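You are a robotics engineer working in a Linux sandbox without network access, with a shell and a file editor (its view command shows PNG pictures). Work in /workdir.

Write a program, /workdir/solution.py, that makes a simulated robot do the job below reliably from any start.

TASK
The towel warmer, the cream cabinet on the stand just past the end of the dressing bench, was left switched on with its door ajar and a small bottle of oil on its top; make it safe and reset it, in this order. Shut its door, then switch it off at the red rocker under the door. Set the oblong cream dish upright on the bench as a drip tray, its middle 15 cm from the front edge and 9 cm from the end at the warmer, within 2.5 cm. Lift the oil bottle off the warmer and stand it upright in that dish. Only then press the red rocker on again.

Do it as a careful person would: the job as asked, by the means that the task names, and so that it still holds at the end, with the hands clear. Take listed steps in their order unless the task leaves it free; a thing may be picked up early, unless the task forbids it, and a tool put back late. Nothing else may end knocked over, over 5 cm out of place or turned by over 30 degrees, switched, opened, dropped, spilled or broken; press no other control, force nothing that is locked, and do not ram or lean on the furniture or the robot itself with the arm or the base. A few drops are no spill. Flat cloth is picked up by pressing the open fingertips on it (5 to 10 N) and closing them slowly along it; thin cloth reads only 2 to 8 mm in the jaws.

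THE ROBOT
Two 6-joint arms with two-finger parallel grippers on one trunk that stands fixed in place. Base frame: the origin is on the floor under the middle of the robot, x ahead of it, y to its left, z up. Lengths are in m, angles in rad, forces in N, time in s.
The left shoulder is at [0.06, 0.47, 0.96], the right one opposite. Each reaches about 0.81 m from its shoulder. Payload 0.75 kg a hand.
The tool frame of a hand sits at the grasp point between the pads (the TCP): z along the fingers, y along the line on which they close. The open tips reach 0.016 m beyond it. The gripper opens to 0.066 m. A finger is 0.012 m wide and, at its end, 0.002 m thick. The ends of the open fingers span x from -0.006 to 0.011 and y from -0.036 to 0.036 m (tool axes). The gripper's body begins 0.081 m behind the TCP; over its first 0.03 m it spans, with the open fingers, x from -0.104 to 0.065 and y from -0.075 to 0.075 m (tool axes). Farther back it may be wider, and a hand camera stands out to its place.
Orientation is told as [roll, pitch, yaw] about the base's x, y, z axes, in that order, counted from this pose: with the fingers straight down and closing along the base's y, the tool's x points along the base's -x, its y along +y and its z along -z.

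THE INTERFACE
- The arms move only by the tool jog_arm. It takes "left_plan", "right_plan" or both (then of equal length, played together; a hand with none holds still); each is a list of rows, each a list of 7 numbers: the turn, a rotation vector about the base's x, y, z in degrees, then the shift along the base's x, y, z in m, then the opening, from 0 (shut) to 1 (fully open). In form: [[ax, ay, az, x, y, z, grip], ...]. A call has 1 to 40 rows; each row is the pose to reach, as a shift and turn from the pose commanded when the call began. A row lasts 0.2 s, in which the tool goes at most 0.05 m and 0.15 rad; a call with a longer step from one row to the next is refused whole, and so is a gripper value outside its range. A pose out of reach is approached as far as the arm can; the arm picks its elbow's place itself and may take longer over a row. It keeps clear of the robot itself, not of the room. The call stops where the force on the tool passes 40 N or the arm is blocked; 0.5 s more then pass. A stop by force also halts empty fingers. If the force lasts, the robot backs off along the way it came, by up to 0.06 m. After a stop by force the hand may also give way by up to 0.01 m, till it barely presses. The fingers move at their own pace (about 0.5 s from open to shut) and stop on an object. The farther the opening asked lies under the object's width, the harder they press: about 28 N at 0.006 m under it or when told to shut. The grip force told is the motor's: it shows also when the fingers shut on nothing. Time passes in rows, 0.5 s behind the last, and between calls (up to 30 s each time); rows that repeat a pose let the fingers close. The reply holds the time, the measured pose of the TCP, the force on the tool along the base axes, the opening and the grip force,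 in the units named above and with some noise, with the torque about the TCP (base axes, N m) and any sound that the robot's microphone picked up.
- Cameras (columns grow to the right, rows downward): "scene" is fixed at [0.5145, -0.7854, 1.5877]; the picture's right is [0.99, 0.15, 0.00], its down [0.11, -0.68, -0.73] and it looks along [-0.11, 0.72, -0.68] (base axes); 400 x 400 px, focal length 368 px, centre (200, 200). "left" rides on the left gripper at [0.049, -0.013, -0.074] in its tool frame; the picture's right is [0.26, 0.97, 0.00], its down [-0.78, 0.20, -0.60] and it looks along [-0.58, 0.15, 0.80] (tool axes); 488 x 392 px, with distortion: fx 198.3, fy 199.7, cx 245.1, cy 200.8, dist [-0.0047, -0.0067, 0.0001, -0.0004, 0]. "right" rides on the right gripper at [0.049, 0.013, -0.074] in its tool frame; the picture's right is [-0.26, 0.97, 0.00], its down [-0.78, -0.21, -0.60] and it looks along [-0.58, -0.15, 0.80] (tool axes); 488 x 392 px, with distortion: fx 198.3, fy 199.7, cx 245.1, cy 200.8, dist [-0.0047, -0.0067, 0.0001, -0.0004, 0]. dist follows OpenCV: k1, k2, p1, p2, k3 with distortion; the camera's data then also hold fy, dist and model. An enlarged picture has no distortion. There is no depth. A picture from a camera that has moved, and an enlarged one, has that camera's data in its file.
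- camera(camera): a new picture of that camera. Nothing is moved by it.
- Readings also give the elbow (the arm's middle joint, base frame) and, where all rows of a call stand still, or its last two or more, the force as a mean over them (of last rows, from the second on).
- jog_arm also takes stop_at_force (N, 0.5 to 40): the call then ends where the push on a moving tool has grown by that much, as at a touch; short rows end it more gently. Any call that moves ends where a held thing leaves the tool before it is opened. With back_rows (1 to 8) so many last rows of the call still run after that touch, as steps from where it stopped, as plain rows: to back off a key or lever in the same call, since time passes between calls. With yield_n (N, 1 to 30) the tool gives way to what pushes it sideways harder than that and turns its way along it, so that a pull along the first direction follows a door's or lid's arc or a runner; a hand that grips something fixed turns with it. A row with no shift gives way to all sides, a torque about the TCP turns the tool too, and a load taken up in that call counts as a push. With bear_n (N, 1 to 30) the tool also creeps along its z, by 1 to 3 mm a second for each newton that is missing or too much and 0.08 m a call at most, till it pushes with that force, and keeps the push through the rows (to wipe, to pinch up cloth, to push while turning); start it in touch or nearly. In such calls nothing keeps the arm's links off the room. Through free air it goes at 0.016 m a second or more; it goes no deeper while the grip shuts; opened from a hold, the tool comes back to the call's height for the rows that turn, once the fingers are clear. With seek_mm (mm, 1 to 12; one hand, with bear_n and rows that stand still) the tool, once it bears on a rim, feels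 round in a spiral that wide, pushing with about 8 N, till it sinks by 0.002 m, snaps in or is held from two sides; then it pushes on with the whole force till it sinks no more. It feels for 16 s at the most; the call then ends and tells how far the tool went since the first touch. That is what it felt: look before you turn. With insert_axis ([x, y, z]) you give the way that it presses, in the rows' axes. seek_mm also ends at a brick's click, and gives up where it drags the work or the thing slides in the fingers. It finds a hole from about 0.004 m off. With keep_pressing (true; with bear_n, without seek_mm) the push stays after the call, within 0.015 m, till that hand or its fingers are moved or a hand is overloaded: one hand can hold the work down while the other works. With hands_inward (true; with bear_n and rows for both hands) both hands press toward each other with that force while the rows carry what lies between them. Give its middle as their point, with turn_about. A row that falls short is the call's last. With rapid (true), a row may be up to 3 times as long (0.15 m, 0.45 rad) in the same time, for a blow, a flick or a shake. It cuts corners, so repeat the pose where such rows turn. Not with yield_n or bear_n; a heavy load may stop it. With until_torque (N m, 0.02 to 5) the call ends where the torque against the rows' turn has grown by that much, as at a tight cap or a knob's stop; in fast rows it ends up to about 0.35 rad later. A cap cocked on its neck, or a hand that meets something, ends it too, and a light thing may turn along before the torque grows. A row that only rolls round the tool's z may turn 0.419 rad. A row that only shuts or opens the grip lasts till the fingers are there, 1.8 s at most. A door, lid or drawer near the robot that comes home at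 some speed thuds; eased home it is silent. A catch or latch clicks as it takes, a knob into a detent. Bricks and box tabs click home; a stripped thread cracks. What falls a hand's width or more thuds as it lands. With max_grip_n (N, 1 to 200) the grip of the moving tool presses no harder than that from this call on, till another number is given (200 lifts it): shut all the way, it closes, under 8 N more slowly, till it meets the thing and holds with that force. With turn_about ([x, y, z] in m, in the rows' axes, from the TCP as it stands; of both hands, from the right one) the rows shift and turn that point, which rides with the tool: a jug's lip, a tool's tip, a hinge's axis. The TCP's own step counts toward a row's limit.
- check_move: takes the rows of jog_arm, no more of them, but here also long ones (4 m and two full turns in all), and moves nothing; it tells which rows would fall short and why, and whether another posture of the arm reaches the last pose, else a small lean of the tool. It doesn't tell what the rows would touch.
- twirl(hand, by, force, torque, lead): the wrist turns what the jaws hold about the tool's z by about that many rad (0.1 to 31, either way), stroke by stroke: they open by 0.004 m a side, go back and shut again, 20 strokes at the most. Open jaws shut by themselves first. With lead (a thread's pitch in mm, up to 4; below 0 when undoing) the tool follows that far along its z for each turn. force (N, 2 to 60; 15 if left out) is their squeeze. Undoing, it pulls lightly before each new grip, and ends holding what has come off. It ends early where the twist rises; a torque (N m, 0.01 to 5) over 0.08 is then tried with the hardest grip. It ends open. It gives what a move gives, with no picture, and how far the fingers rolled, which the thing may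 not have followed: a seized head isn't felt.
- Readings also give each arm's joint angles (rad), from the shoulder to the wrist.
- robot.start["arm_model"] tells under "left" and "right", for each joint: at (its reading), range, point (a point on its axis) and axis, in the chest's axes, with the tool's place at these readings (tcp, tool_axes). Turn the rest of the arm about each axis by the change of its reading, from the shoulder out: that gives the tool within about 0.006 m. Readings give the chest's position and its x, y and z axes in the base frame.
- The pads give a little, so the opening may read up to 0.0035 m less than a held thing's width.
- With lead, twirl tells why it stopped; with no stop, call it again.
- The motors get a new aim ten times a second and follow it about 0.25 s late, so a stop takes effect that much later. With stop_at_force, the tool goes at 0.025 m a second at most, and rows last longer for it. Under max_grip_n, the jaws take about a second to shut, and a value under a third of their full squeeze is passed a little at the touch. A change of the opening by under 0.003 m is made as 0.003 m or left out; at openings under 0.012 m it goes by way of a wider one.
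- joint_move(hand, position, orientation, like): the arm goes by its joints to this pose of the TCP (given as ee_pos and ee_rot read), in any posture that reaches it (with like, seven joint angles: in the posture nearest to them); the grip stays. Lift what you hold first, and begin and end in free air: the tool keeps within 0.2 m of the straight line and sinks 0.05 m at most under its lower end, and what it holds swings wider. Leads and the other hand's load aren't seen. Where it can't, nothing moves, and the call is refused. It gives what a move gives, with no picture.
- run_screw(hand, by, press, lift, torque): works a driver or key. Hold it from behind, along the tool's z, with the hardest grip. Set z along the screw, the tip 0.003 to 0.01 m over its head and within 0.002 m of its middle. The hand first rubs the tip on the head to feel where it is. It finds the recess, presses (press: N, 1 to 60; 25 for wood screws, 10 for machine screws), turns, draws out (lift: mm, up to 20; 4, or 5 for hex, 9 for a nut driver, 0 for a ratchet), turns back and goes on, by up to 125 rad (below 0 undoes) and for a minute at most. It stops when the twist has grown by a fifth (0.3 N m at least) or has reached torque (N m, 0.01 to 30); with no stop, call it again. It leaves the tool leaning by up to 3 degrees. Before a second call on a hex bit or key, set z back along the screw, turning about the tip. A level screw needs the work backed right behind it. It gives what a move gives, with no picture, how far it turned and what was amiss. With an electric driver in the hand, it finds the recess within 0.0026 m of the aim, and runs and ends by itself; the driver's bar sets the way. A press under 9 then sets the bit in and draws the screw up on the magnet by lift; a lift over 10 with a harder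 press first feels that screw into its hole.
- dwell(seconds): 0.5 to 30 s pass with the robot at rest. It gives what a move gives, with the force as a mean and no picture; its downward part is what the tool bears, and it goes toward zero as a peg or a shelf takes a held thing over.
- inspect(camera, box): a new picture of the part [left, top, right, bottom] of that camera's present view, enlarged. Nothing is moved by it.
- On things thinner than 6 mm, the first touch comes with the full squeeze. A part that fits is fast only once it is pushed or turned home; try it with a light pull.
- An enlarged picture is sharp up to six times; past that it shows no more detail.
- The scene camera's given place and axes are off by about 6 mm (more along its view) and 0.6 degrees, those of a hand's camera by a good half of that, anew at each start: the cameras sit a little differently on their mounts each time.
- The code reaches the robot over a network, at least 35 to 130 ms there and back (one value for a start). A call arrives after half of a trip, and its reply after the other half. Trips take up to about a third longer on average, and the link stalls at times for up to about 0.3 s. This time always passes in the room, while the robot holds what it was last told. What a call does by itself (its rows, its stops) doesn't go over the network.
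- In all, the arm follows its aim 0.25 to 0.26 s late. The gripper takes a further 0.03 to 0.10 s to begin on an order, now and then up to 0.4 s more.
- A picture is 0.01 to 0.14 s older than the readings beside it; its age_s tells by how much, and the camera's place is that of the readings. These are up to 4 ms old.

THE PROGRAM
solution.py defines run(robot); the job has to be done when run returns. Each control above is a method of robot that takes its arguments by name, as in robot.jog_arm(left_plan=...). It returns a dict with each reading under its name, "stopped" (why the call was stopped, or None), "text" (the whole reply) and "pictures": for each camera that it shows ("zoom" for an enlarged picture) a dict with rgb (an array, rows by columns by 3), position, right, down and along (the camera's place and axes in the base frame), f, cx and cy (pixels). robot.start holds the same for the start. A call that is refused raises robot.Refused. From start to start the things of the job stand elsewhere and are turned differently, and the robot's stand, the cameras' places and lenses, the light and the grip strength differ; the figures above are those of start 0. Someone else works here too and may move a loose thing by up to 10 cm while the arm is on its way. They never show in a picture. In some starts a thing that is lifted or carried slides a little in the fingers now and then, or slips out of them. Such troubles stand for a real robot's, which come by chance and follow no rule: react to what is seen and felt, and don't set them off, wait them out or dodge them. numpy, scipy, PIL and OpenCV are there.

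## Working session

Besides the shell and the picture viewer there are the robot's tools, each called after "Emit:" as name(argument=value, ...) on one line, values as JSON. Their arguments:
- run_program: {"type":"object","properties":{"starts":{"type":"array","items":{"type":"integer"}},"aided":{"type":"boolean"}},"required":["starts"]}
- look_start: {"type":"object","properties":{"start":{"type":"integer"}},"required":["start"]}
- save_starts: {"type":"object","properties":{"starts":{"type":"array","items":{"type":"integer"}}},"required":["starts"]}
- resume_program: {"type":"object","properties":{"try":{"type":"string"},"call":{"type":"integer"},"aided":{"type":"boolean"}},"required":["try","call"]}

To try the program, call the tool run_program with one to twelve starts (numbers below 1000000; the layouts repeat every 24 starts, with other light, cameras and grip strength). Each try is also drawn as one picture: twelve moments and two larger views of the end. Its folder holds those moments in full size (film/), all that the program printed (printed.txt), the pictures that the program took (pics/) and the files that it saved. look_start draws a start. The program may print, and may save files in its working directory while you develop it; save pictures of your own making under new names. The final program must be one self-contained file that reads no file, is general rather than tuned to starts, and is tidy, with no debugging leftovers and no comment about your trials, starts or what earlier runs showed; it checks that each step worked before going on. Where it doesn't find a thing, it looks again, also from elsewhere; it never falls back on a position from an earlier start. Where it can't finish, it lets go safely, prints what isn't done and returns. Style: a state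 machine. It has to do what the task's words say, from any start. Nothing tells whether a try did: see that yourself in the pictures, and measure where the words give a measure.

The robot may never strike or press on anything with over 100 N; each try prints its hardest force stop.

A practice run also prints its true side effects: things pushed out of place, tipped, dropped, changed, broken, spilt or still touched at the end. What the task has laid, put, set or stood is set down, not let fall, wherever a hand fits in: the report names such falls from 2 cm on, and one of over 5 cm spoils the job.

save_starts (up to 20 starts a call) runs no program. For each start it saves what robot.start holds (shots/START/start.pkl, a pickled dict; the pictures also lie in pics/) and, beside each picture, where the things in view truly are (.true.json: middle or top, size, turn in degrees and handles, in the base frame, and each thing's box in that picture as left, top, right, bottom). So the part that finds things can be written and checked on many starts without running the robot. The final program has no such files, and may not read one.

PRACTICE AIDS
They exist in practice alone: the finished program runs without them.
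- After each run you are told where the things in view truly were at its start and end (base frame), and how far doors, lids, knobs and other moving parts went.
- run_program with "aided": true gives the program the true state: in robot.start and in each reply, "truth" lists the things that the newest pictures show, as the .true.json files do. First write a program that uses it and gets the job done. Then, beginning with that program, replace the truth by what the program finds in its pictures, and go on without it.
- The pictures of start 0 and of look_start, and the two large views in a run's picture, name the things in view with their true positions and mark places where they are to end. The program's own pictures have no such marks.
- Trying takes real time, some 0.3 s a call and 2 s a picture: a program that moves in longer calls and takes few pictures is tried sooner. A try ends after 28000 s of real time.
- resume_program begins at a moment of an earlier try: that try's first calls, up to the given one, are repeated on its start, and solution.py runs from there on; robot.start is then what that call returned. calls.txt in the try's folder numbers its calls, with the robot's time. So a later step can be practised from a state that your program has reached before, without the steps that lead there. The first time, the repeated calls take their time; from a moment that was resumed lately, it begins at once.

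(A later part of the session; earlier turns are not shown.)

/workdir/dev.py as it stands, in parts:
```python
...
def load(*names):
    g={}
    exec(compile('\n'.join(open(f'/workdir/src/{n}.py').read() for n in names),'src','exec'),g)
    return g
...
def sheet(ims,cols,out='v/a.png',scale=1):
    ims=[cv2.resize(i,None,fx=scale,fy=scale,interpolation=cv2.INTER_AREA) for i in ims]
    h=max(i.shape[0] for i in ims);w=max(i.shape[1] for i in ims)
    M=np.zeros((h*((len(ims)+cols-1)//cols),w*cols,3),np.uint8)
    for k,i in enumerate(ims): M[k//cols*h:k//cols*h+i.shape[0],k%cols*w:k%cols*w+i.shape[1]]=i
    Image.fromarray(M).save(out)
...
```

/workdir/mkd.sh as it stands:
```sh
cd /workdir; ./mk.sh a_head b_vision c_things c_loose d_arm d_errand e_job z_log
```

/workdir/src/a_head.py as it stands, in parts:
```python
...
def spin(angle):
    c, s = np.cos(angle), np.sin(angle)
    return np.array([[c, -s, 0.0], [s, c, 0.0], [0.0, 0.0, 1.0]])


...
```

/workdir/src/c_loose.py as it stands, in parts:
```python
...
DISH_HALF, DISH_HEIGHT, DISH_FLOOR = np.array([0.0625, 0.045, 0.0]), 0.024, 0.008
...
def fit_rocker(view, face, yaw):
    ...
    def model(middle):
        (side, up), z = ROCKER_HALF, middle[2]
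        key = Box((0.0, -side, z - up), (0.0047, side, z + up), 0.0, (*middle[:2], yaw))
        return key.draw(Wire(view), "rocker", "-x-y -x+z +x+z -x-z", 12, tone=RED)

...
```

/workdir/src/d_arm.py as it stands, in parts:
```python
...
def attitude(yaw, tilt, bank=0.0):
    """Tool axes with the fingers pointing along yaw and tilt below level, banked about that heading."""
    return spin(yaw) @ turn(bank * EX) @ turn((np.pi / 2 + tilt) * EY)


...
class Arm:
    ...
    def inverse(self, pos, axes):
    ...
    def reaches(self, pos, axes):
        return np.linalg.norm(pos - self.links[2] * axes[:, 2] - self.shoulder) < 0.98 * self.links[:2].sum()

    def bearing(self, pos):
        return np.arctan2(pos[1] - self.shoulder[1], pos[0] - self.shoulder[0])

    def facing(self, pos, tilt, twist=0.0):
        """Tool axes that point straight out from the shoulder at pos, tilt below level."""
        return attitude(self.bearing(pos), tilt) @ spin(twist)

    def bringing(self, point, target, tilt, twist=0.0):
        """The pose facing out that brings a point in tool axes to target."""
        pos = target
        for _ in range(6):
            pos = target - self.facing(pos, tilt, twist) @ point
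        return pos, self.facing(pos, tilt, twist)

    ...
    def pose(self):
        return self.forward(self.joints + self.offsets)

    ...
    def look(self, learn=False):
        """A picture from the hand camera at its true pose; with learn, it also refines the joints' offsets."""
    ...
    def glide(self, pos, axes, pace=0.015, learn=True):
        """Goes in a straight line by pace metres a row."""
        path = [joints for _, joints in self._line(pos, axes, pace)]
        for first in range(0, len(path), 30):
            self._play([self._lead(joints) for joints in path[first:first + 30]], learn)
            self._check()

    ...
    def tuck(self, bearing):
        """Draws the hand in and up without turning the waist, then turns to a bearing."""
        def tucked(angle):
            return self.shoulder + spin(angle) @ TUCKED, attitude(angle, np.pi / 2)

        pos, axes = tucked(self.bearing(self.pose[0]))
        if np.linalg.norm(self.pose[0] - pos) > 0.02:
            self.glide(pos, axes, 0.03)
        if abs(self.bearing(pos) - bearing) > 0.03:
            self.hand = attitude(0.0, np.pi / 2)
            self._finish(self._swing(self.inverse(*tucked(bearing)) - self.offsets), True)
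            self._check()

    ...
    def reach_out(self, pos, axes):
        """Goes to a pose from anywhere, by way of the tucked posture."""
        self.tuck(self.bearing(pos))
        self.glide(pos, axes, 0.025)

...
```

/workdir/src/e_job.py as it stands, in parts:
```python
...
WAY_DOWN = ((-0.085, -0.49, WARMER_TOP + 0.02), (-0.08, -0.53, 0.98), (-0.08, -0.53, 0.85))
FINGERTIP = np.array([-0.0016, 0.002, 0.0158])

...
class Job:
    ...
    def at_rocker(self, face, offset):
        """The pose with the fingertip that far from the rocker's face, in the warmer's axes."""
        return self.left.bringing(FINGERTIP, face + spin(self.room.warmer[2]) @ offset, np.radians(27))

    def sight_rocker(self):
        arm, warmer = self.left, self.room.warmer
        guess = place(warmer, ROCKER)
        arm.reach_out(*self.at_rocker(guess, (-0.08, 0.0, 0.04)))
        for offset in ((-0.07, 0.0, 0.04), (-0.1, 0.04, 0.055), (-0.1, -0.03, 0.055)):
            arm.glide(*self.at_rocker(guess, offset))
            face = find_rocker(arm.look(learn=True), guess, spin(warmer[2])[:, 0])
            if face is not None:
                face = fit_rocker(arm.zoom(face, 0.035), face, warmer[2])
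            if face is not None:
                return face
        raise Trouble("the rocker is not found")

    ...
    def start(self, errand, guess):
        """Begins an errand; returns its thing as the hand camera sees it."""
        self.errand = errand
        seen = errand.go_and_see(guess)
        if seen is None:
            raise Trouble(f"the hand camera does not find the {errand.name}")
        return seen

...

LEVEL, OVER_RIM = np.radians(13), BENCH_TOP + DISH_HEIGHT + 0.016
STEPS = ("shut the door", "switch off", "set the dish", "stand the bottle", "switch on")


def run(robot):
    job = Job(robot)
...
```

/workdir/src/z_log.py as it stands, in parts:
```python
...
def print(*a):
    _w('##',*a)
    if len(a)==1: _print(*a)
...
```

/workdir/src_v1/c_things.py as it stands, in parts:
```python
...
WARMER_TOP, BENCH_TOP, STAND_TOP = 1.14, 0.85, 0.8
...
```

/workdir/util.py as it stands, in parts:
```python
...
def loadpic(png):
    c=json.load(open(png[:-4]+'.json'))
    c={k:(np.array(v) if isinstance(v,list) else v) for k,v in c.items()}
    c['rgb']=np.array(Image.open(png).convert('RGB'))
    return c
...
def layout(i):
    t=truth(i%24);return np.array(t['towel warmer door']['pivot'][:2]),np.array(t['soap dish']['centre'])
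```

```bash
cd /workdir && ls runs/013_start13/ runs/013_start13/pics | head -100; cat util.py dev.py t_r1.py t_r6.py
```

```text
runs/013_start13/:
calls.txt
film
film.png
log.pkl
log.txt
pics
printed.txt
solution.py

runs/013_start13/pics:
000_left.json
000_left.png
000_right.json
000_right.png
000_scene.json
000_scene.png
002_scene.json
002_scene.png
003_zoom.json
003_zoom.png
004_zoom.json
004_zoom.png
005_zoom.json
005_zoom.png
006_zoom.json
006_zoom.png
012_left.json
012_left.png
040_scene.json
040_scene.png
041_zoom.json
041_zoom.png
042_zoom.json
042_zoom.png
043_zoom.json
043_zoom.png
044_zoom.json
044_zoom.png
050_left.json
050_left.png
051_zoom.json
051_zoom.png
054_zoom.json
054_zoom.png
055_left.json
055_left.png
074_zoom.json
074_zoom.png
075_left.json
075_left.png
092_zoom.json
092_zoom.png
093_left.json
093_left.png
110_zoom.json
110_zoom.png
111_left.json
111_left.png
130_zoom.json
130_zoom.png
131_left.json
131_left.png
140_left.json
140_left.png
141_zoom.json
141_zoom.png
144_zoom.json
144_zoom.png
145_left.json
145_left.png
163_zoom.json
163_zoom.png
164_left.json
164_left.png
182_zoom.json
182_zoom.png
183_left.json
183_left.png
201_zoom.json
201_zoom.png
202_left.json
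202_left.png
219_zoom.json
219_zoom.png
220_left.json
220_left.png
228_left.json
228_left.png
229_zoom.json
229_zoom.png
233_zoom.json
233_zoom.png
234_left.json
234_left.png
251_zoom.json
251_zoom.png
252_left.json
252_left.png
269_zoom.json
import json,pickle,numpy as np,cv2
from PIL import Image
np.set_printoptions(precision=4,suppress=True,linewidth=200)
def loadpic(png):
    c=json.load(open(png[:-4]+'.json'))
    c={k:(np.array(v) if isinstance(v,list) else v) for k,v in c.items()}
    c['rgb']=np.array(Image.open(png).convert('RGB'))
    return c
def proj(c,P):
    P=np.atleast_2d(P)-c['position']
    x,y,z=P@c['right'],P@c['down'],P@c['along']
    x=x/z;y=y/z
    if 'dist' in c:
        k1,k2,p1,p2,k3=c['dist'];r2=x*x+y*y;s=1+k1*r2+k2*r2*r2
        x,y=x*s,y*s
    return np.c_[c['cx']+c['f']*x,c['cy']+c.get('fy',c['f'])*y]
def ray(c,uv):
    uv=np.atleast_2d(uv).astype(float)
    x=(uv[:,0]-c['cx'])/c['f'];y=(uv[:,1]-c['cy'])/c.get('fy',c['f'])
    return x[:,None]*c['right']+y[:,None]*c['down']+c['along']
def onz(c,uv,z):
    d=ray(c,uv);t=(z-c['position'][2])/d[:,2]
    return c['position']+t[:,None]*d
def truth(i,cam='scene'):
    return {x['name']:x for x in json.load(open(f'shots/{i}/pics/000_{cam}.true.json'))['things']}
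def start(i): return pickle.load(open(f'shots/{i}/start.pkl','rb'))
import glob
def mosaic(d,first=1):
    fs=sorted(glob.glob(d+'/pics/*_zoom.png'))[first-1:first+3]
    ps=[loadpic(f) for f in fs]
    c=dict(ps[0]);c['rgb']=np.vstack([np.hstack([ps[0]['rgb'],ps[1]['rgb']]),np.hstack([ps[2]['rgb'],ps[3]['rgb']])])
    return c
def layout(i):
    t=truth(i%24);return np.array(t['towel warmer door']['pivot'][:2]),np.array(t['soap dish']['centre'])
import glob
from util import *
def load(*names):
    g={}
    exec(compile('\n'.join(open(f'/workdir/src/{n}.py').read() for n in names),'src','exec'),g)
    return g
def draw(m,fit=None,img=None,scale=1):
    view,P,T,S,U=m
    im=(view.rgb if img is None else img).copy()
    if scale!=1 and img is None: im=cv2.resize(im,None,fx=scale,fy=scale,interpolation=cv2.INTER_CUBIC)
    px=(view.project(P)+0.5)*scale-0.5
    for k,(p,u) in enumerate(zip(px,U)):
        if u and np.abs(p).max()<5000:
            col=(0,255,0) if fit is None or fit.hits[k] else (255,0,0)
            cv2.circle(im,(int(p[0]*16),int(p[1]*16)),20,col,-1,cv2.LINE_AA,4)
    return im
def sheet(ims,cols,out='v/a.png',scale=1):
    ims=[cv2.resize(i,None,fx=scale,fy=scale,interpolation=cv2.INTER_AREA) for i in ims]
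    h=max(i.shape[0] for i in ims);w=max(i.shape[1] for i in ims)
    M=np.zeros((h*((len(ims)+cols-1)//cols),w*cols,3),np.uint8)
    for k,i in enumerate(ims): M[k//cols*h:k//cols*h+i.shape[0],k%cols*w:k%cols*w+i.shape[1]]=i
    Image.fromarray(M).save(out)
def mosaic2(d,first=1):
    c=mosaic(d,first);base=loadpic(d+'/pics/000_scene.png')['rgb'].astype(np.float32)
    im=c['rgb'].astype(np.float32)
    for r in (0,1):
        for k in (0,1):
            t=im[r*400:r*400+400,k*400:k*400+400];b=base[r*200:r*200+200,k*200:k*200+200]
            t*=np.median((b+1)/(cv2.resize(t,(200,200),interpolation=cv2.INTER_AREA)+1),axis=(0,1))
    c['rgb']=np.clip(im,0,255).astype(np.uint8);return c
def dw(fit,scale=1,img=None):
    w=fit.wire;return draw((w.view,w.points,0,0,fit.seen),fit,img,scale)
def crop(fit,size=300,pad=1.35):
    w=fit.wire;px=w.view.project(w.points[w.usable]);c=(px.min(0)+px.max(0))/2;h=max(np.ptp(px,axis=0).max()*pad/2,8);k=size/2/h
    im=cv2.warpAffine(w.view.rgb,np.array([[k,0,size/2-k*c[0]],[0,k,size/2-k*c[1]]]),(size,size),flags=cv2.INTER_CUBIC)
    for p,u,hit in zip((w.view.project(w.points)-c)*k+size/2,fit.seen,fit.hits):
        if u: cv2.circle(im,(int(p[0]*16),int(p[1]*16)),20,(0,255,0) if hit else (255,0,0),-1,cv2.LINE_AA,4)
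    return im
def bundle(g,model,D0,SD,views,starts,spread,faint=.012,its=5,reaches=(12,8,5,4,3)):
    names=list(D0);D=dict(D0);C=[np.array(s,float) for s in starts];spread=np.array(spread);m=len(spread);n=len(names);N=n+m*len(views)
    for it in range(its):
        fits=[g['Fit'](lambda c:model(v,c,D),C[k],spread,reaches if it<2 else (4,3),faint,starts[k]) for k,v in enumerate(views)];C=[f.values for f in fits]
        J=[];O=[];W=[]
        for k,v in enumerate(views):
            w=model(v,C[k],D);px,nr=w.view.normals(w.points,w.tangents);off,con=g['find_edges'](w.view,px,nr,w.tones,max(7-2*it,3));j=np.zeros((len(px),N))
            for i,nm in enumerate(names):
                D2=dict(D);D2[nm]+=1e-6;w2=model(v,C[k],D2);j[:,i]=((w2.view.project(w2.points)-px)*nr).sum(1)*1e6
            for i in range(m):
                c=C[k].copy();c[i]+=1e-6;w2=model(v,c,D);j[:,n+m*k+i]=((w2.view.project(w2.points)-px)*nr).sum(1)*1e6
            J.append(j);O.append(off);W.append(w.usable&w.view.shows(px)&(con>faint))
        J=np.vstack(J);O=np.concatenate(O);W=np.concatenate(W);miss=O
        sig=np.r_[np.broadcast_to(SD,n),np.tile(spread,len(views))];cur=np.r_[[D[a]-D0[a] for a in names],np.concatenate(C)-np.concatenate(starts)]
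        for wd in (5,3,2,1.5,1,1,1):
            ww=W/(1+(miss/wd)**2)**2*.25
            st=np.linalg.solve((J.T*ww)@J+np.diag(1/sig**2),(J.T*ww)@O-cur/sig**2);miss=O-J@st
        for i,nm in enumerate(names): D[nm]+=st[i]
        C=[C[k]+st[n+m*k:n+m*k+m] for k in range(len(views))]
    print({k:round(float(v),4) for k,v in D.items()},[round(float(f.support()),2) for f in fits],np.median(abs(miss[W])))
    return D,np.array(C),fits
from dev import *
g=load('a_head','b_vision','c_things','c_loose','d_arm')
def looks(r):
    L=pickle.load(open(f'runs/{r}/log.pkl','rb'));out=[]
    fs={s:sorted(glob.glob(f'runs/{r}/pics/*_{s}.png'))[1:] for s in('left','right')}
    for n,side,pos,axes,w,pose,off in L:
        f=fs[side].pop(0);v=g['View'](loadpic(f)).posed(pos,axes);out.append((n,side,f,v,w,pose,off))
    return out
if __name__=='__main__':
  ims=[]
  for r,ns in (('011_start7',(24,26,30,43,148,150,154,161)),('011_start19',(24,26,29,33,139,141,144,155))):
    L=[l for l in looks(r) if l[1]=='left'];print([l[0] for l in L])
    L=[l for l in L if l[0] in ns]
    for k in range(0,len(L),4):
      grp=L[k:k+4];guess=np.array([0.528,0.28 if '7' in r[-1] else 0.18,0.834])
      sights=[(l[3].pos,l[3].rays(g['find_rocker'](l[3],guess,.04))) for l in grp[:2]]
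      R=g['meeting_point'](sights,guess);print(R,[s[1] for s in sights])
      for n,side,f,v,w,(p,A),off in grp:
        im=cv2.resize(v.rgb,None,fx=2.6,fy=2.6,interpolation=cv2.INTER_CUBIC)
        for P,c in ((R,(0,255,0)),(p+A@[-0.0016,0.003,0.0158],(0,255,255)),(p+A@[0.0078,0,0.0158],(255,255,0))):
            x=(v.project(P)+.5)*2.6;cv2.circle(im,tuple(x.astype(int)),3,c,-1)
        ims.append(im[270:600,494:900])
        print(n,'tip',(p+A@[-0.0016,0.003,0.0158]-R)*1e3,'cam',A.T@(v.pos-p))
  sheet(ims,4)
from t_r1 import *
RED=g['unit']([0.5,1.0,0.0])
def fit_rocker(view,face,yaw=0):
    def model(p):
        return g['Box']((0,-0.007,p[2]-0.011),(0.005,0.007,p[2]+0.011),0.0,(p[0],p[1],yaw)).draw(g['Wire'](view),'rocker','-x-y -x+z +x+z -x-z',12,tone=RED)
    return g['Fit'](model,face,[.02]*3,(24,16,10,6,4,3),0.05)
ims=[]
for r,y in (('012_start19',.165),('012_start7',.29)):
    zs=sorted(glob.glob(f'runs/{r}/pics/*zoom.png'))[8:]
    L=looks(r)[-len(zs):]
    for z,(n,side,f,v,w,(p,A),off) in zip(zs,L):
        zv=g['View'](loadpic(z)).posed(v.pos,v.axes)
        guess=np.array([.525,y,.834])
        px=g['find_rocker'](zv,guess,.04);st=zv.on_plane(px,guess,np.array([1.,0,0]))
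        f=fit_rocker(zv,st);print(n,f.values,round(f.support(),2),'tcp',p,'cam',v.pos);ims.append(crop(f,330))
sheet(ims,5)
```

```bash
cd /workdir && cat > t_q1.py <<'E'
from dev import *
r='runs/013_start13/pics/'
ims=[loadpic(r+f)['rgb'] for f in('050_left.png','051_zoom.png','054_zoom.png','055_left.png')]
sheet(ims,2)
E
python3 t_q1.py; grep -E "## (rocker|tip)|truth switch|=====" runs/013_start{7,19,2}/log.txt | cut -c1-150
```

```text
runs/013_start7/log.txt:===== survey
runs/013_start7/log.txt:===== shut_door
runs/013_start7/log.txt:===== switch_off
runs/013_start7/log.txt:      truth switch [0.528, 0.28, 0.834] 7.0
runs/013_start7/log.txt:## rocker [0.5304 0.2913 0.8359] True
runs/013_start7/log.txt:      truth switch [0.528, 0.28, 0.834] 6.9
runs/013_start7/log.txt:      truth switch [0.528, 0.28, 0.834] 6.7
runs/013_start7/log.txt:      truth switch [0.528, 0.28, 0.834] 6.5
runs/013_start7/log.txt:      truth switch [0.528, 0.28, 0.834] 6.0
runs/013_start7/log.txt:      truth switch [0.528, 0.28, 0.834] 4.4
runs/013_start7/log.txt:## tip [ 0.0023 -0.0079  0.0015]
runs/013_start7/log.txt:      truth switch [0.528, 0.28, 0.834] 7.0
runs/013_start7/log.txt:## rocker [0.5305 0.2917 0.8359] True
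runs/013_start7/log.txt:      truth switch [0.528, 0.28, 0.834] 6.9
runs/013_start7/log.txt:      truth switch [0.528, 0.28, 0.834] 6.6
runs/013_start7/log.txt:      truth switch [0.528, 0.28, 0.834] -2.4
runs/013_start7/log.txt:## tip [ 0.0018 -0.0077  0.0016]
runs/013_start7/log.txt:      truth switch [0.528, 0.28, 0.834] -6.9
runs/013_start7/log.txt:## rocker [0.5306 0.2914 0.8356] False
runs/013_start7/log.txt:===== take_stock
runs/013_start7/log.txt:===== set_dish
runs/013_start7/log.txt:===== take_stock
runs/013_start7/log.txt:===== fetch_bottle
runs/013_start7/log.txt:===== take_stock
runs/013_start7/log.txt:===== stand_bottle
runs/013_start7/log.txt:===== take_stock
runs/013_start7/log.txt:===== switch_on
runs/013_start7/log.txt:## rocker [0.5295 0.2895 0.8357] False
runs/013_start7/log.txt:      truth switch [0.528, 0.28, 0.834] -6.0
runs/013_start7/log.txt:      truth switch [0.528, 0.28, 0.834] 7.0
runs/013_start7/log.txt:## tip [-0.0009  0.005   0.0026]
runs/013_start7/log.txt:## rocker [0.529  0.2894 0.8359] True
runs/013_start7/log.txt:===== clear_hands
runs/013_start19/log.txt:===== survey
runs/013_start19/log.txt:      truth switch [0.528, 0.18, 0.834] 7.0
runs/013_start19/log.txt:===== shut_door
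runs/013_start19/log.txt:===== switch_off
runs/013_start19/log.txt:## rocker [0.5194 0.1692 0.8358] True
runs/013_start19/log.txt:      truth switch [0.528, 0.18, 0.834] 6.9
runs/013_start19/log.txt:      truth switch [0.528, 0.18, 0.834] 5.8
runs/013_start19/log.txt:      truth switch [0.528, 0.18, 0.834] 1.0
runs/013_start19/log.txt:      truth switch [0.528, 0.18, 0.834] -6.9
runs/013_start19/log.txt:## tip [ 0.0003 -0.0072 -0.0018]
runs/013_start19/log.txt:## rocker [0.519  0.1693 0.8357] False
runs/013_start19/log.txt:===== take_stock
runs/013_start19/log.txt:===== set_dish
runs/013_start19/log.txt:===== take_stock
runs/013_start19/log.txt:===== fetch_bottle
runs/013_start19/log.txt:===== take_stock
runs/013_start19/log.txt:===== stand_bottle
runs/013_start19/log.txt:===== take_stock
runs/013_start19/log.txt:===== switch_on
runs/013_start19/log.txt:## rocker [0.5207 0.1716 0.8364] False
runs/013_start19/log.txt:      truth switch [0.528, 0.18, 0.834] -6.6
runs/013_start19/log.txt:      truth switch [0.528, 0.18, 0.834] -6.0
runs/013_start19/log.txt:      truth switch [0.528, 0.18, 0.834] -5.5
runs/013_start19/log.txt:      truth switch [0.528, 0.18, 0.834] -3.5
runs/013_start19/log.txt:## tip [0.0007 0.0024 0.0006]
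runs/013_start19/log.txt:      truth switch [0.528, 0.18, 0.834] -6.9
runs/013_start19/log.txt:## rocker [0.5201 0.1716 0.8359] False
runs/013_start19/log.txt:      truth switch [0.528, 0.18, 0.834] -6.8
runs/013_start19/log.txt:      truth switch [0.528, 0.18, 0.834] -6.4
runs/013_start19/log.txt:## tip [ 0.0026  0.0084 -0.0001]
runs/013_start19/log.txt:      truth switch [0.528, 0.18, 0.834] -7.0
runs/013_start19/log.txt:## rocker [0.5207 0.1718 0.8357] False
runs/013_start19/log.txt:      truth switch [0.528, 0.18, 0.834] -6.5
runs/013_start19/log.txt:      truth switch [0.528, 0.18, 0.834] -7.0
runs/013_start19/log.txt:## tip [0.0011 0.0007 0.0005]
runs/013_start19/log.txt:## rocker [0.5203 0.1722 0.8361] False
runs/013_start19/log.txt:## tip [ 0.0033  0.008  -0.004 ]
runs/013_start19/log.txt:## rocker [0.5206 0.1718 0.8358] False
runs/013_start19/log.txt:===== clear_hands
runs/013_start19/log.txt:===== switch_on
runs/013_start19/log.txt:## rocker [0.5205 0.1712 0.8364] False
runs/013_start19/log.txt:      truth switch [0.528, 0.18, 0.834] -6.0
runs/013_start19/log.txt:      truth switch [0.528, 0.18, 0.834] -3.6
runs/013_start19/log.txt:      truth switch [0.528, 0.18, 0.834] -2.4
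runs/013_start19/log.txt:      truth switch [0.528, 0.18, 0.834] 6.9
runs/013_start19/log.txt:## tip [ 0.0014  0.0044 -0.0004]
runs/013_start19/log.txt:## rocker [0.521  0.171  0.8363] True
runs/013_start19/log.txt:===== clear_hands
runs/013_start2/log.txt:===== survey
runs/013_start2/log.txt:      truth switch [0.578, 0.13, 0.834] 7.0
runs/013_start2/log.txt:===== shut_door
runs/013_start2/log.txt:===== switch_off
runs/013_start2/log.txt:## rocker [0.5742 0.126  0.8339] True
runs/013_start2/log.txt:## tip [-0.0015 -0.0092 -0.0009]
runs/013_start2/log.txt:## rocker [0.5741 0.1259 0.8339] True
runs/013_start2/log.txt:## tip [-0.001  -0.0106 -0.0015]
runs/013_start2/log.txt:## rocker [0.5741 0.1259 0.834 ] True
runs/013_start2/log.txt:      truth switch [0.578, 0.13, 0.834] 6.7
runs/013_start2/log.txt:      truth switch [0.578, 0.13, 0.834] 3.9
runs/013_start2/log.txt:## tip [-0.0013 -0.0052 -0.0012]
runs/013_start2/log.txt:      truth switch [0.578, 0.13, 0.834] 6.9
runs/013_start2/log.txt:## rocker [0.5743 0.1258 0.8333] True
runs/013_start2/log.txt:## tip [-0.0004 -0.0135 -0.0036]
runs/013_start2/log.txt:## rocker [0.5738 0.126  0.8339] True
runs/013_start2/log.txt:===== clear_hands
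runs/013_start2/log.txt:===== switch_off
runs/013_start2/log.txt:## rocker [0.5745 0.1268 0.8337] True
runs/013_start2/log.txt:## tip [-0.0012 -0.0104 -0.0013]
runs/013_start2/log.txt:## rocker [0.5748 0.1269 0.834 ] True
runs/013_start2/log.txt:## tip [-0.0012 -0.012  -0.0015]
runs/013_start2/log.txt:## rocker [0.5749 0.1269 0.834 ] True
runs/013_start2/log.txt:## tip [-0.0008 -0.0059 -0.0016]
runs/013_start2/log.txt:## rocker [0.5746 0.127  0.834 ] True
runs/013_start2/log.txt:## tip [ 0.0002 -0.0125 -0.003 ]
runs/013_start2/log.txt:## rocker [0.5744 0.127  0.8338] True
runs/013_start2/log.txt:===== clear_hands
runs/013_start2/log.txt:===== switch_off
runs/013_start2/log.txt:## rocker [0.5747 0.1272 0.8341] True
runs/013_start2/log.txt:## tip [-0.0019 -0.0098 -0.0017]
runs/013_start2/log.txt:## rocker [0.5749 0.1267 0.8341] True
runs/013_start2/log.txt:## tip [-0.0015 -0.01   -0.0003]
runs/013_start2/log.txt:## rocker [0.5751 0.1268 0.8341] True
runs/013_start2/log.txt:## tip [-0.0019 -0.0068 -0.0001]
runs/013_start2/log.txt:## rocker [0.5749 0.1268 0.8342] True
runs/013_start2/log.txt:## tip [-0.0012 -0.0143 -0.0017]
runs/013_start2/log.txt:## rocker [0.5749 0.1271 0.8342] True
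runs/013_start2/log.txt:===== clear_hands
runs/013_start2/log.txt:===== clear_hands
```

View /workdir/v/a.png

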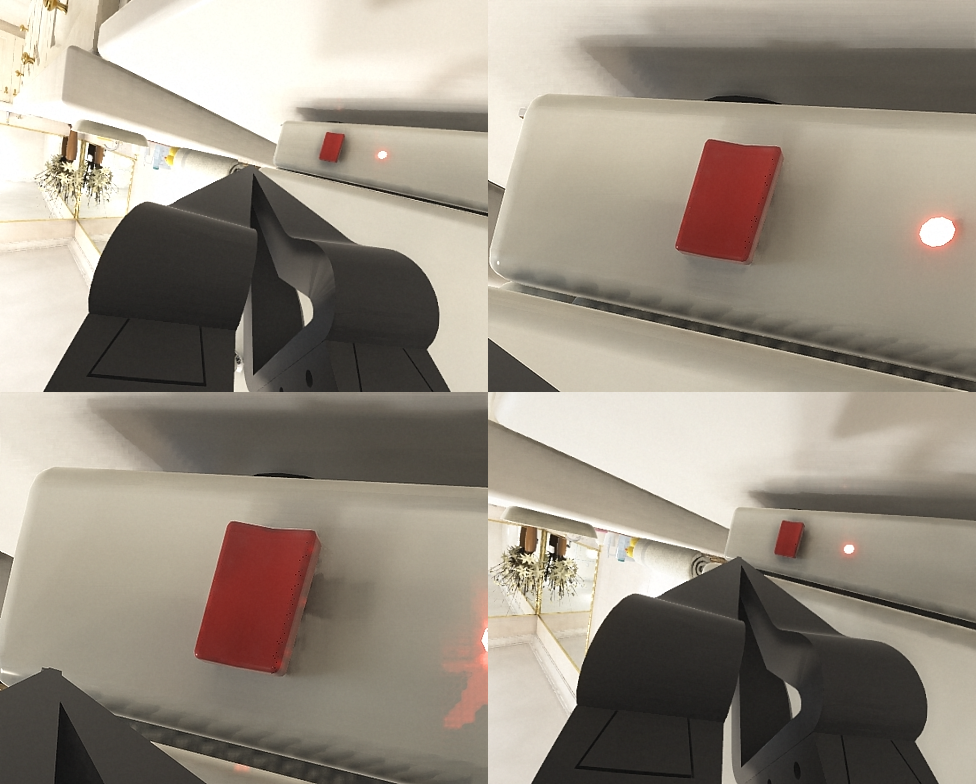

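```bash
cd /workdir && head -c 1500 runs/013_start13/calls.txt; echo; grep -n "" runs/013_start13/calls.txt | sed -n 60,72p | cut -c1-300; cat > t_q2.py <<'E'
from dev import *
g=load('a_head','b_vision','c_things','c_loose','d_arm')
s=start(13);print(s['arm_model']['left'])
class R: start=s
a=g['Arm'](R,'left',0)
print(a.links,a.shoulder,a.zero)
FT=np.array([-0.0016,0,0.0158])
for px,py in((0.463,0.488),(0.513,0.538),(0.513,0.638),(0.563,0.488),(0.563,0.588),(0.613,0.488),(0.613,0.538)):
  for tilt in (15,27):
   for head in (0,-10):
    out=[]
    for off in((-0.08,0,0.04),(0,0,0)):
        A=g['attitude'](np.radians(head),np.radians(tilt));p=np.array([px+.012,py-.358,.834])+off-A@FT
        out.append(np.degrees(a.inverse(p,A)).round(0))
    print(px,py,tilt,head,*out,a.reaches(p,A))
E
python3 t_q2.py
```

```text
1 2.1 s joint_move
2 2.2 s camera
3 2.2 s inspect
4 2.3 s inspect
5 2.3 s inspect
6 2.4 s inspect
7 6.0 s joint_move
8 7.6 s jog_arm
9 8.8 s joint_move
10 11.8 s jog_arm
11 11.9 s camera
12 13.2 s jog_arm
13 14.1 s jog_arm
14 14.8 s jog_arm
15 15.6 s jog_arm
16 16.3 s jog_arm
17 17.1 s jog_arm
18 17.8 s jog_arm
19 18.6 s jog_arm
20 19.3 s jog_arm
21 20.3 s jog_arm
22 21.0 s jog_arm
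23 21.8 s jog_arm
24 22.5 s jog_arm
25 23.3 s jog_arm
26 24.0 s jog_arm
27 24.8 s jog_arm
28 25.5 s jog_arm
29 26.3 s jog_arm
30 27.0 s jog_arm
31 28.4 s jog_arm
32 31.3 s jog_arm
33 32.5 s joint_move
34 33.3 s joint_move
35 33.4 s camera
36 33.4 s inspect
37 33.4 s inspect
38 33.5 s inspect
39 33.5 s inspect
40 35.1 s jog_arm
41 36.8 s joint_move
42 40.4 s jog_arm
43 41.1 s jog_arm
44 41.2 s camera
45 41.3 s inspect
46 42.5 s jog_arm
47 43.4 s jog_arm
48 43.5 s inspect
49 43.5 s camera
50 45.1 s jog_arm
51 46.2 s jog_arm
52 47.0 s jog_arm
53 47.8 s jog_arm
54 48.5 s jog_arm
55 49.2 s jog_arm
56 50.0 s jog_arm
57 50.8 s jog_arm
58 51.5 s jog_arm
59 52.3 s jog_arm
60 53.0 s jog_arm
61 53.8 s jog_arm
62 55.1 s jog_arm
63 56.3 s jog_arm
64 57.2 s jog_arm
65 57.3 s inspect
66 57.4 s camera
67 58.9 s jog_arm
68 60.1 s jog_arm
69 60.8 s jog_arm
70 61.6 s jog_arm
71 62.3 s jog_arm
72 63.3 s jog_arm
73 64.0 s jog_arm
74 64.8 s jog_arm
75 65.5 s jog_arm
76 66.3 s jog_arm
77 67.0 s jog_arm
78 68.4 s jog_arm
79 69.6 s jog_arm
80 70.5 s jog_arm
81 70.5 s inspect
82 70.6 s camera
83 72.2 s jog_arm
84 73.4 s jog
60:60 53.0 s jog_arm
61:61 53.8 s jog_arm
62:62 55.1 s jog_arm
63:63 56.3 s jog_arm
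64:64 57.2 s jog_arm
65:65 57.3 s inspect
66:66 57.4 s camera
67:67 58.9 s jog_arm
68:68 60.1 s jog_arm
69:69 60.8 s jog_arm
70:70 61.6 s jog_arm
71:71 62.3 s jog_arm
72:72 63.3 s jog_arm
{'at': [0.0014, -0.3358, 0.0, 1.58563, -0.00157, 1.89979, 0.00227], 'range': [[-3.05433, 3.05433], [-1.81514, 1.22173], [0.0, 0.0], [0.03491, 3.10669], [-3.05433, 3.05433], [-1.8326, 2.19911], [-3.05433, 3.05433]], 'point': [[0.06, 0.47, -0.048], [0.06, 0.47, 0.0], [0.06, 0.47, 0.0], [0.0174, 0.4701, 0.3029], [0.2071, 0.4698, 0.366], [0.302, 0.4697, 0.3975], [0.3012, 0.4698, 0.2928]], 'axis': [[0.0, 0.0, -1.0], [0.0014, 1.0, 0.0], [0.0, 0.0, 0.0], [0.0014, 1.0, 0.0], [-0.9489, 0.0013, -0.3156], [0.0009, 1.0, 0.0015], [0.0079, -0.0015, 1.0]], 'slides': [False, False, False, False, False, False, False], 'tcp': [0.3005, 0.47, 0.1978], 'tool_axes': [[-1.0, -0.0022, 0.0071], [-0.0021, 1.0, 0.0015], [-0.0071, 0.0015, -1.0]]}
[0.3059 0.2999 0.1997] [0.0602 0.4698 0.96  ] [ 0.      0.1961 -0.1961  0.      0.      0.    ]
0.463 0.488 15 0 [-70.  43. 106. -80. -67.  32.] [-59.  53.  96. -70. -61.  30.] True
0.463 0.488 15 -10 [-67.  40. 114. -66. -62.  25.] [-55.  50. 103. -55. -58.  22.] True
0.463 0.488 27 0 [ -67.   37.  105.   89.   55. -136.] [-57.  47.  96. -82. -49.  42.] True
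0.463 0.488 27 -10 [-65.  33. 112. -77. -48.  39.] [-54.  44. 102. -65. -43.  35.] True
0.513 0.538 15 0 [-59.  40. 112. -69. -62.  27.] [-49.  52.  99. -59. -57.  26.] True
0.513 0.538 15 -10 [-55.  38. 118. -53. -59.  20.] [-44.  50. 105. -42. -55.  17.] True
0.513 0.538 27 0 [-56.  34. 110. -80. -49.  40.] [-47.  46.  98. -71. -43.  39.] True
0.513 0.538 27 -10 [-53.  31. 116. -64. -42.  33.] [-43.  44. 103. -52. -38.  29.] True
0.513 0.638 15 0 [-47.  34. 129. -52. -64.  14.] [-37.  46. 115. -42. -60.  13.] True
0.513 0.638 15 -10 [-41.  32. 134. -33. -63.   8.] [-31.  45. 118. -23. -60.   7.] True
0.513 0.638 27 0 [-45.  25. 127. -61. -46.  27.] [-35.  39. 113. -49. -42.  23.] True
0.513 0.638 27 -10 [-39.  23. 131. -40. -42.  18.] [-30.  38. 117. -28. -40.  13.] True
0.563 0.488 15 0 [-56.  48.  95. -72. -58.  37.] [-48.  59.  80. -66. -52.  38.] True
0.563 0.488 15 -10 [-53.  45. 102. -56. -53.  28.] [-44.  56.  87. -48. -47.  27.] True
0.563 0.488 27 0 [-55.  43.  93. -86. -47.  52.] [-47.  55.  79. -82. -41.  54.] True
0.563 0.488 27 -10 [-51.  40.  99. -71. -39.  44.] [-43.  52.  85. -65. -33.  44.] True
0.563 0.588 15 0 [-47.  40. 114. -56. -58.  23.] [-38.  52.  98. -48. -53.  22.] True
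0.563 0.588 15 -10 [-42.  37. 119. -38. -55.  15.] [-33.  50. 103. -30. -51.  13.] True
0.563 0.588 27 0 [-45.  33. 112. -68. -43.  37.] [-37.  46.  97. -61. -38.  36.] True
0.563 0.588 27 -10 [-40.  31. 116. -48. -37.  27.] [-32.  45. 101. -39. -33.  24.] True
0.613 0.488 15 0 [-51.  51.  87. -69. -53.  40.] [-44.  64.  70. -66. -47.  43.] True
0.613 0.488 15 -10 [-47.  48.  94. -53. -47.  31.] [-40.  61.  76. -48. -41.  31.] True
0.613 0.488 27 0 [-49.  47.  85. -86. -43.  57.] [-42.  60.  67. -86. -37.  63.] True
0.613 0.488 27 -10 [-46.  44.  91. -71. -34.  49.] [-39.  57.  74. -69. -28.  53.] True
0.613 0.538 15 0 [-46.  47.  97. -61. -53.  33.] [-39.  59.  80. -57. -47.  34.] True
0.613 0.538 15 -10 [-42.  44. 103. -44. -48.  23.] [-35.  57.  85. -38. -42.  23.] True
0.613 0.538 27 0 [-45.  42.  94. -77. -40.  49.] [-38.  55.  77. -75. -34.  53.] True
0.613 0.538 27 -10 [-41.  39. 100. -59. -32.  39.] [-34.  53.  83. -55. -27.  40.] True
```

View /workdir/runs/013_start13/film.png

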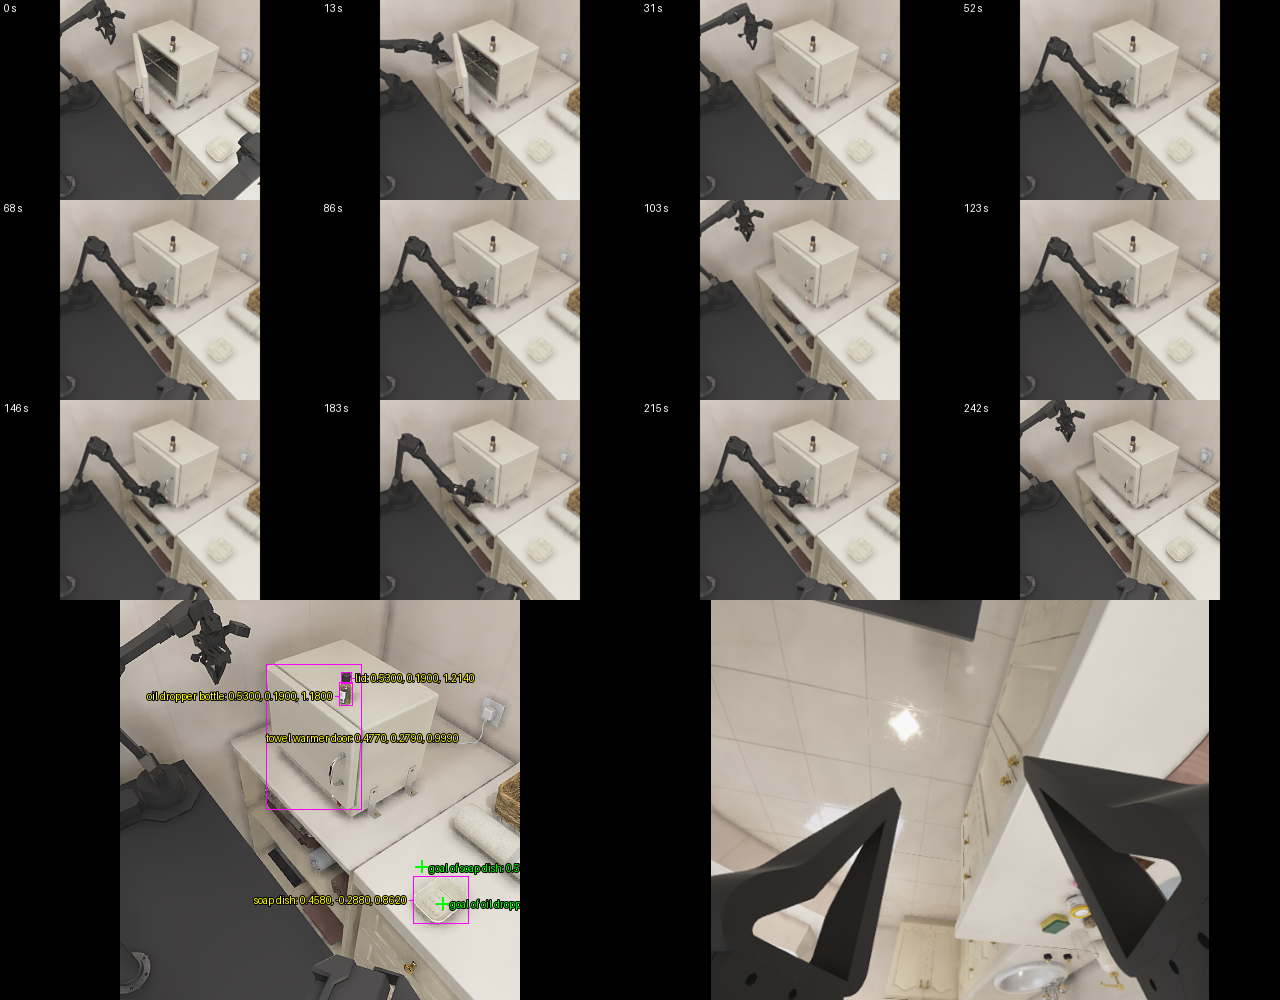

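```bash
cd /workdir && python3 - <<'E'
import re
p='src/e_job.py';s=open(p).read()
s=s.replace('FINGERTIP = np.array([-0.0016, 0.002, 0.0158])','FINGERTIP = np.array([-0.0016, 0.0, 0.0158])')
s=s.replace('''        """The pose with the fingertip that far from the rocker's face, in the warmer's axes."""
        return self.left.bringing(FINGERTIP, face + spin(self.room.warmer[2]) @ offset, np.radians(27))
''','''        """The pose with the fingertips that far from the rocker's face, in the warmer's axes.

        Their edge is square to the front, which keeps the knuckles off the overhanging door, and the
        hand is banked away from the door's handle.
        """
        yaw = self.room.warmer[2]
        axes = attitude(yaw, PRESS_TILT, np.radians(-25))
        return face + spin(yaw) @ offset - axes @ FINGERTIP, axes
''')
s=s.replace('''        arm.reach_out(*self.at_rocker(guess, (-0.08, 0.0, 0.04)))
''','''        arm.reach_out(*arm.bringing(FINGERTIP, guess + spin(warmer[2]) @ (-0.08, 0.0, 0.04), PRESS_TILT))
        arm.look(learn=True)
''')
s=s.replace('''LEVEL, OVER_RIM = np.radians(13), BENCH_TOP + DISH_HEIGHT + 0.016
STEPS = ("shut the door", "switch off", "set the dish", "stand the bottle", "switch on")


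''','')
s=s.replace('''FINGERTIP = np.array([-0.0016, 0.0, 0.0158])
''','''OVER_RIM = BENCH_TOP + DISH_HEIGHT + 0.016
FINGERTIP = np.array([-0.0016, 0.0, 0.0158])
PRESS_TILT, FETCH_TILT = np.radians([27, 13])
STEPS = ("shut the door", "switch off", "set the dish", "stand the bottle", "switch on")
''').replace('LEVEL','FETCH_TILT')
open(p,'w').write(s)
p='src/d_arm.py';s=open(p).read()
s=s.replace('''        pos, axes = tucked(self.bearing(self.pose[0]))
''','''        if self.joints[4] < 0 and abs(self.joints[3]) > 0.2:
            # A wrist that is bent upward can pass through straight only with the hand in the arm's plane.
            pos, axes = self.pose
            pos = pos - 0.05 * axes[:, 2]
            self.glide(pos, self.facing(pos, np.arcsin(-axes[2, 2])))
        pos, axes = tucked(self.bearing(self.pose[0]))
''')
open(p,'w').write(s)
p='src/c_loose.py';s=open(p).read()
s=s.replace('"-x-y -x+z +x+z -x-z"','"-x-y +x-y -x+y +x+y -x+z +x+z -x-z +x-z"')
open(p,'w').write(s)
E
cat > t_q2.py <<'E'
from dev import *
g=load('a_head','b_vision','c_things','c_loose','d_arm')
s=start(13)
class R: start=s
a=g['Arm'](R,'left',0)
FT=np.array([-0.0016,0,0.0158])
for px,py in((0.463,0.488),(0.513,0.538),(0.513,0.638),(0.563,0.488),(0.563,0.588),(0.613,0.488),(0.613,0.538)):
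    out=[np.degrees(a.inverse(*a.bringing(FT,np.array([px+.012,py-.358,.834])+(-.08,0,.04),np.radians(27)))).round(0)]
    for off in((-0.07,0,0.04),(-.1,-.03,.055),(0,0,0)):
        A=g['attitude'](0,np.radians(27),np.radians(-25));p=np.array([px+.012,py-.358,.834])+off-A@FT
        out.append(np.degrees(a.inverse(p,A)).round(0))
    print(px,py,*out,a.reaches(p,A))
E
python3 t_q2.py; ./mkd.sh; python3 - <<'E'
from util import *
for i in range(24): print(i,layout(i))
E
```

```text
0.463 0.488 [-45.  27. 124.  -0. -34.   0.] [-63.  34. 113. -70. -49.   7.] [-70.  34. 109. -80. -51.  13.] [-53.  45. 104. -58. -45.   2.] True
0.513 0.538 [-37.  27. 123.   0. -33.  -0.] [-51.  33. 116. -55. -44.   0.] [-58.  31. 114. -67. -46.   7.] [-42.  44. 105. -45. -41.  -4.] True
0.513 0.638 [-26.  22. 134.  -0. -39.   0.] [-36.  25. 131. -32. -45. -14.] [-46.  22. 132. -46. -45.  -7.] [-29.  39. 118. -22. -44. -18.] True
0.563 0.488 [-38.  35. 107.  -0. -26.   0.] [-50.  41. 100. -62. -39.  11.] [-56.  39.  98. -72. -42.  17.] [-43.  52.  87. -56. -34.   9.] True
0.563 0.588 [-29.  29. 120.   0. -32.  -0.] [-38.  33. 116. -40. -39.  -6.] [-46.  30. 116. -52. -40.   1.] [-32.  45. 102. -31. -36. -10.] True
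0.613 0.488 [-35.  40.  98.   0. -21.  -0.] [-45.  45.  91. -62. -34.  15.] [-50.  43.  90. -71. -37.  21.] [-39.  57.  76. -58. -29.  16.] True
0.613 0.538 [-31.  37. 104.  -0. -24.   0.] [-40.  41.  99. -49. -33.   5.] [-46.  38. 100. -60. -36.  12.] [-34.  53.  84. -44. -29.   3.] True
0 (array([0.563, 0.488]), array([ 0.593, -0.429,  0.862]))
1 (array([0.463, 0.488]), array([ 0.468, -0.259,  0.862]))
2 (array([0.563, 0.488]), array([ 0.537, -0.203,  0.862]))
3 (array([0.463, 0.488]), array([ 0.417, -0.188,  0.862]))
4 (array([0.513, 0.638]), array([ 0.482, -0.242,  0.862]))
5 (array([0.513, 0.638]), array([ 0.602, -0.167,  0.862]))
6 (array([0.613, 0.538]), array([ 0.558, -0.358,  0.862]))
7 (array([0.513, 0.638]), array([ 0.622, -0.184,  0.862]))
8 (array([0.563, 0.588]), array([ 0.559, -0.288,  0.862]))
9 (array([0.613, 0.488]), array([ 0.545, -0.335,  0.862]))
10 (array([0.463, 0.488]), array([ 0.412, -0.208,  0.862]))
11 (array([0.513, 0.638]), array([ 0.619, -0.302,  0.862]))
12 (array([0.613, 0.538]), array([ 0.618, -0.234,  0.862]))
13 (array([0.463, 0.488]), array([ 0.458, -0.288,  0.862]))
14 (array([0.513, 0.638]), array([ 0.604, -0.256,  0.862]))
15 (array([0.563, 0.588]), array([ 0.662, -0.259,  0.862]))
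16 (array([0.563, 0.588]), array([ 0.564, -0.273,  0.862]))
17 (array([0.613, 0.538]), array([ 0.591, -0.193,  0.862]))
18 (array([0.513, 0.538]), array([ 0.564, -0.249,  0.862]))
19 (array([0.513, 0.538]), array([ 0.501, -0.315,  0.862]))
20 (array([0.613, 0.488]), array([ 0.693, -0.356,  0.862]))
21 (array([0.613, 0.538]), array([ 0.57 , -0.28 ,  0.862]))
22 (array([0.513, 0.538]), array([ 0.592, -0.252,  0.862]))
23 (array([0.513, 0.538]), array([ 0.574, -0.204,  0.862]))
```

Emit:
run_program(starts=[13,2,9,6], aided=true)

```text
start 13: the program ran to its end; ended at 99 s after 87 calls; force stops 0; side effects: none; picture: runs/014_start13/film.png
truly, at the start (base frame, m): towel warmer door middle [0.388, 0.293, 0.999], turned to 25.0 degrees (shut 0.0, open 110.0); soap dish middle [0.458, -0.288, 0.862], turned 180.0 degrees; oil dropper bottle middle [0.53, 0.19, 1.18], turned 180.0 degrees; lid middle [0.53, 0.19, 1.214], turned -180.0 degrees
truly, at the end (base frame, m): towel warmer door middle [0.477, 0.279, 0.999], turned to 0.0 degrees (shut 0.0, open 110.0); towel warmer switch middle [0.478, 0.13, 0.834], turned to 7.0 degrees (shut -7.0, open 7.0); soap dish middle [0.458, -0.288, 0.862], turned 180.0 degrees; oil dropper bottle middle [0.53, 0.19, 1.18], turned 180.0 degrees; lid middle [0.53, 0.19, 1.214], turned -180.0 degrees
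truly, parts that move: towel warmer door turns from 0 (shut) to 110 (open) degrees: 25 at the start, 0 to 25 on the way, 0 at the end; towel warmer switch turns from -7 (shut) to 7 (open) degrees: 7 at the start, 7 to 7 on the way, 7 at the end
switch off: the lamp does not show the warmer off
switch off: the lamp does not show the warmer off
switch off: the lamp does not show the warmer off
not done: switch off, set the dish, stand the bottle, switch on

start 2: the program ran to its end; ended at 99 s after 90 calls; force stops 0; side effects: none; picture: runs/014_start2/film.png
truly, at the start (base frame, m): towel warmer door middle [0.488, 0.293, 0.999], turned to 25.0 degrees (shut 0.0, open 110.0); soap dish middle [0.537, -0.203, 0.862], turned 180.0 degrees; dressing bench top top [0.84, -0.86, 0.85], turned -180.0 degrees; oil dropper bottle middle [0.63, 0.19, 1.18], turned 180.0 degrees; lid middle [0.63, 0.19, 1.214], turned -180.0 degrees
truly, at the end (base frame, m): towel warmer door middle [0.577, 0.279, 0.999], turned to 0.0 degrees (shut 0.0, open 110.0); towel warmer switch middle [0.578, 0.13, 0.834], turned to -7.0 degrees (shut -7.0, open 7.0); soap dish middle [0.537, -0.203, 0.862], turned 180.0 degrees; oil dropper bottle middle [0.63, 0.19, 1.18], turned 180.0 degrees; lid middle [0.63, 0.19, 1.214], turned -180.0 degrees
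truly, parts that move: towel warmer door turns from 0 (shut) to 110 (open) degrees: 25 at the start, 0 to 25 on the way, 0 at the end; towel warmer switch turns from -7 (shut) to 7 (open) degrees: 7 at the start, -7 to 7 on the way, -7 at the end
switch off: the lamp does not show the warmer off
switch off: the lamp does not show the warmer off
switch off: the lamp does not show the warmer off
not done: switch off, set the dish, stand the bottle, switch on

start 9: the program ran to its end; ended at 97 s after 82 calls; force stops 0; side effects: none; picture: runs/014_start9/film.png
truly, at the start (base frame, m): towel warmer door middle [0.538, 0.293, 0.999], turned to 25.0 degrees (shut 0.0, open 110.0); soap dish middle [0.545, -0.335, 0.862], turned -180.0 degrees; dressing bench top top [0.89, -0.86, 0.85], turned -180.0 degrees; oil dropper bottle middle [0.68, 0.19, 1.18], turned 180.0 degrees
truly, at the end (base frame, m): towel warmer door middle [0.627, 0.279, 0.999], turned to 0.0 degrees (shut 0.0, open 110.0); towel warmer switch middle [0.628, 0.13, 0.834], turned to 7.0 degrees (shut -7.0, open 7.0); soap dish middle [0.545, -0.335, 0.862], turned -180.0 degrees; oil dropper bottle middle [0.68, 0.19, 1.18], turned 180.0 degrees
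truly, parts that move: towel warmer door turns from 0 (shut) to 110 (open) degrees: 25 at the start, 0 to 25 on the way, 0 at the end; towel warmer switch turns from -7 (shut) to 7 (open) degrees: 7 at the start, 7 to 7 on the way, 7 at the end
switch off: the lamp does not show the warmer off
switch off: the lamp does not show the warmer off
switch off: the lamp does not show the warmer off
not done: switch off, set the dish, stand the bottle, switch on

start 6: the program ran to its end; ended at 87 s after 77 calls; force stops 0; side effects: none; picture: runs/014_start6/film.png
truly, at the start (base frame, m): towel warmer door middle [0.538, 0.343, 0.999], turned to 25.0 degrees (shut 0.0, open 110.0); soap dish middle [0.558, -0.358, 0.862], turned 180.0 degrees; dressing bench top top [0.89, -0.81, 0.85], turned -180.0 degrees; oil dropper bottle middle [0.68, 0.24, 1.18], turned 180.0 degrees; lid middle [0.68, 0.24, 1.214], turned -180.0 degrees
truly, at the end (base frame, m): towel warmer door middle [0.627, 0.329, 0.999], turned to 0.0 degrees (shut 0.0, open 110.0); towel warmer switch middle [0.628, 0.18, 0.834], turned to 7.0 degrees (shut -7.0, open 7.0); soap dish middle [0.558, -0.358, 0.862], turned 180.0 degrees; oil dropper bottle middle [0.68, 0.24, 1.18], turned 180.0 degrees; lid middle [0.68, 0.24, 1.214], turned -180.0 degrees
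truly, parts that move: towel warmer door turns from 0 (shut) to 110 (open) degrees: 25 at the start, 0 to 25 on the way, 0 at the end; towel warmer switch turns from -7 (shut) to 7 (open) degrees: 7 at the start, 7 to 7 on the way, 7 at the end
switch off: the lamp does not show the warmer off
switch off: the lamp does not show the warmer off
switch off: the lamp does not show the warmer off
not done: switch off, set the dish, stand the bottle, switch on
```

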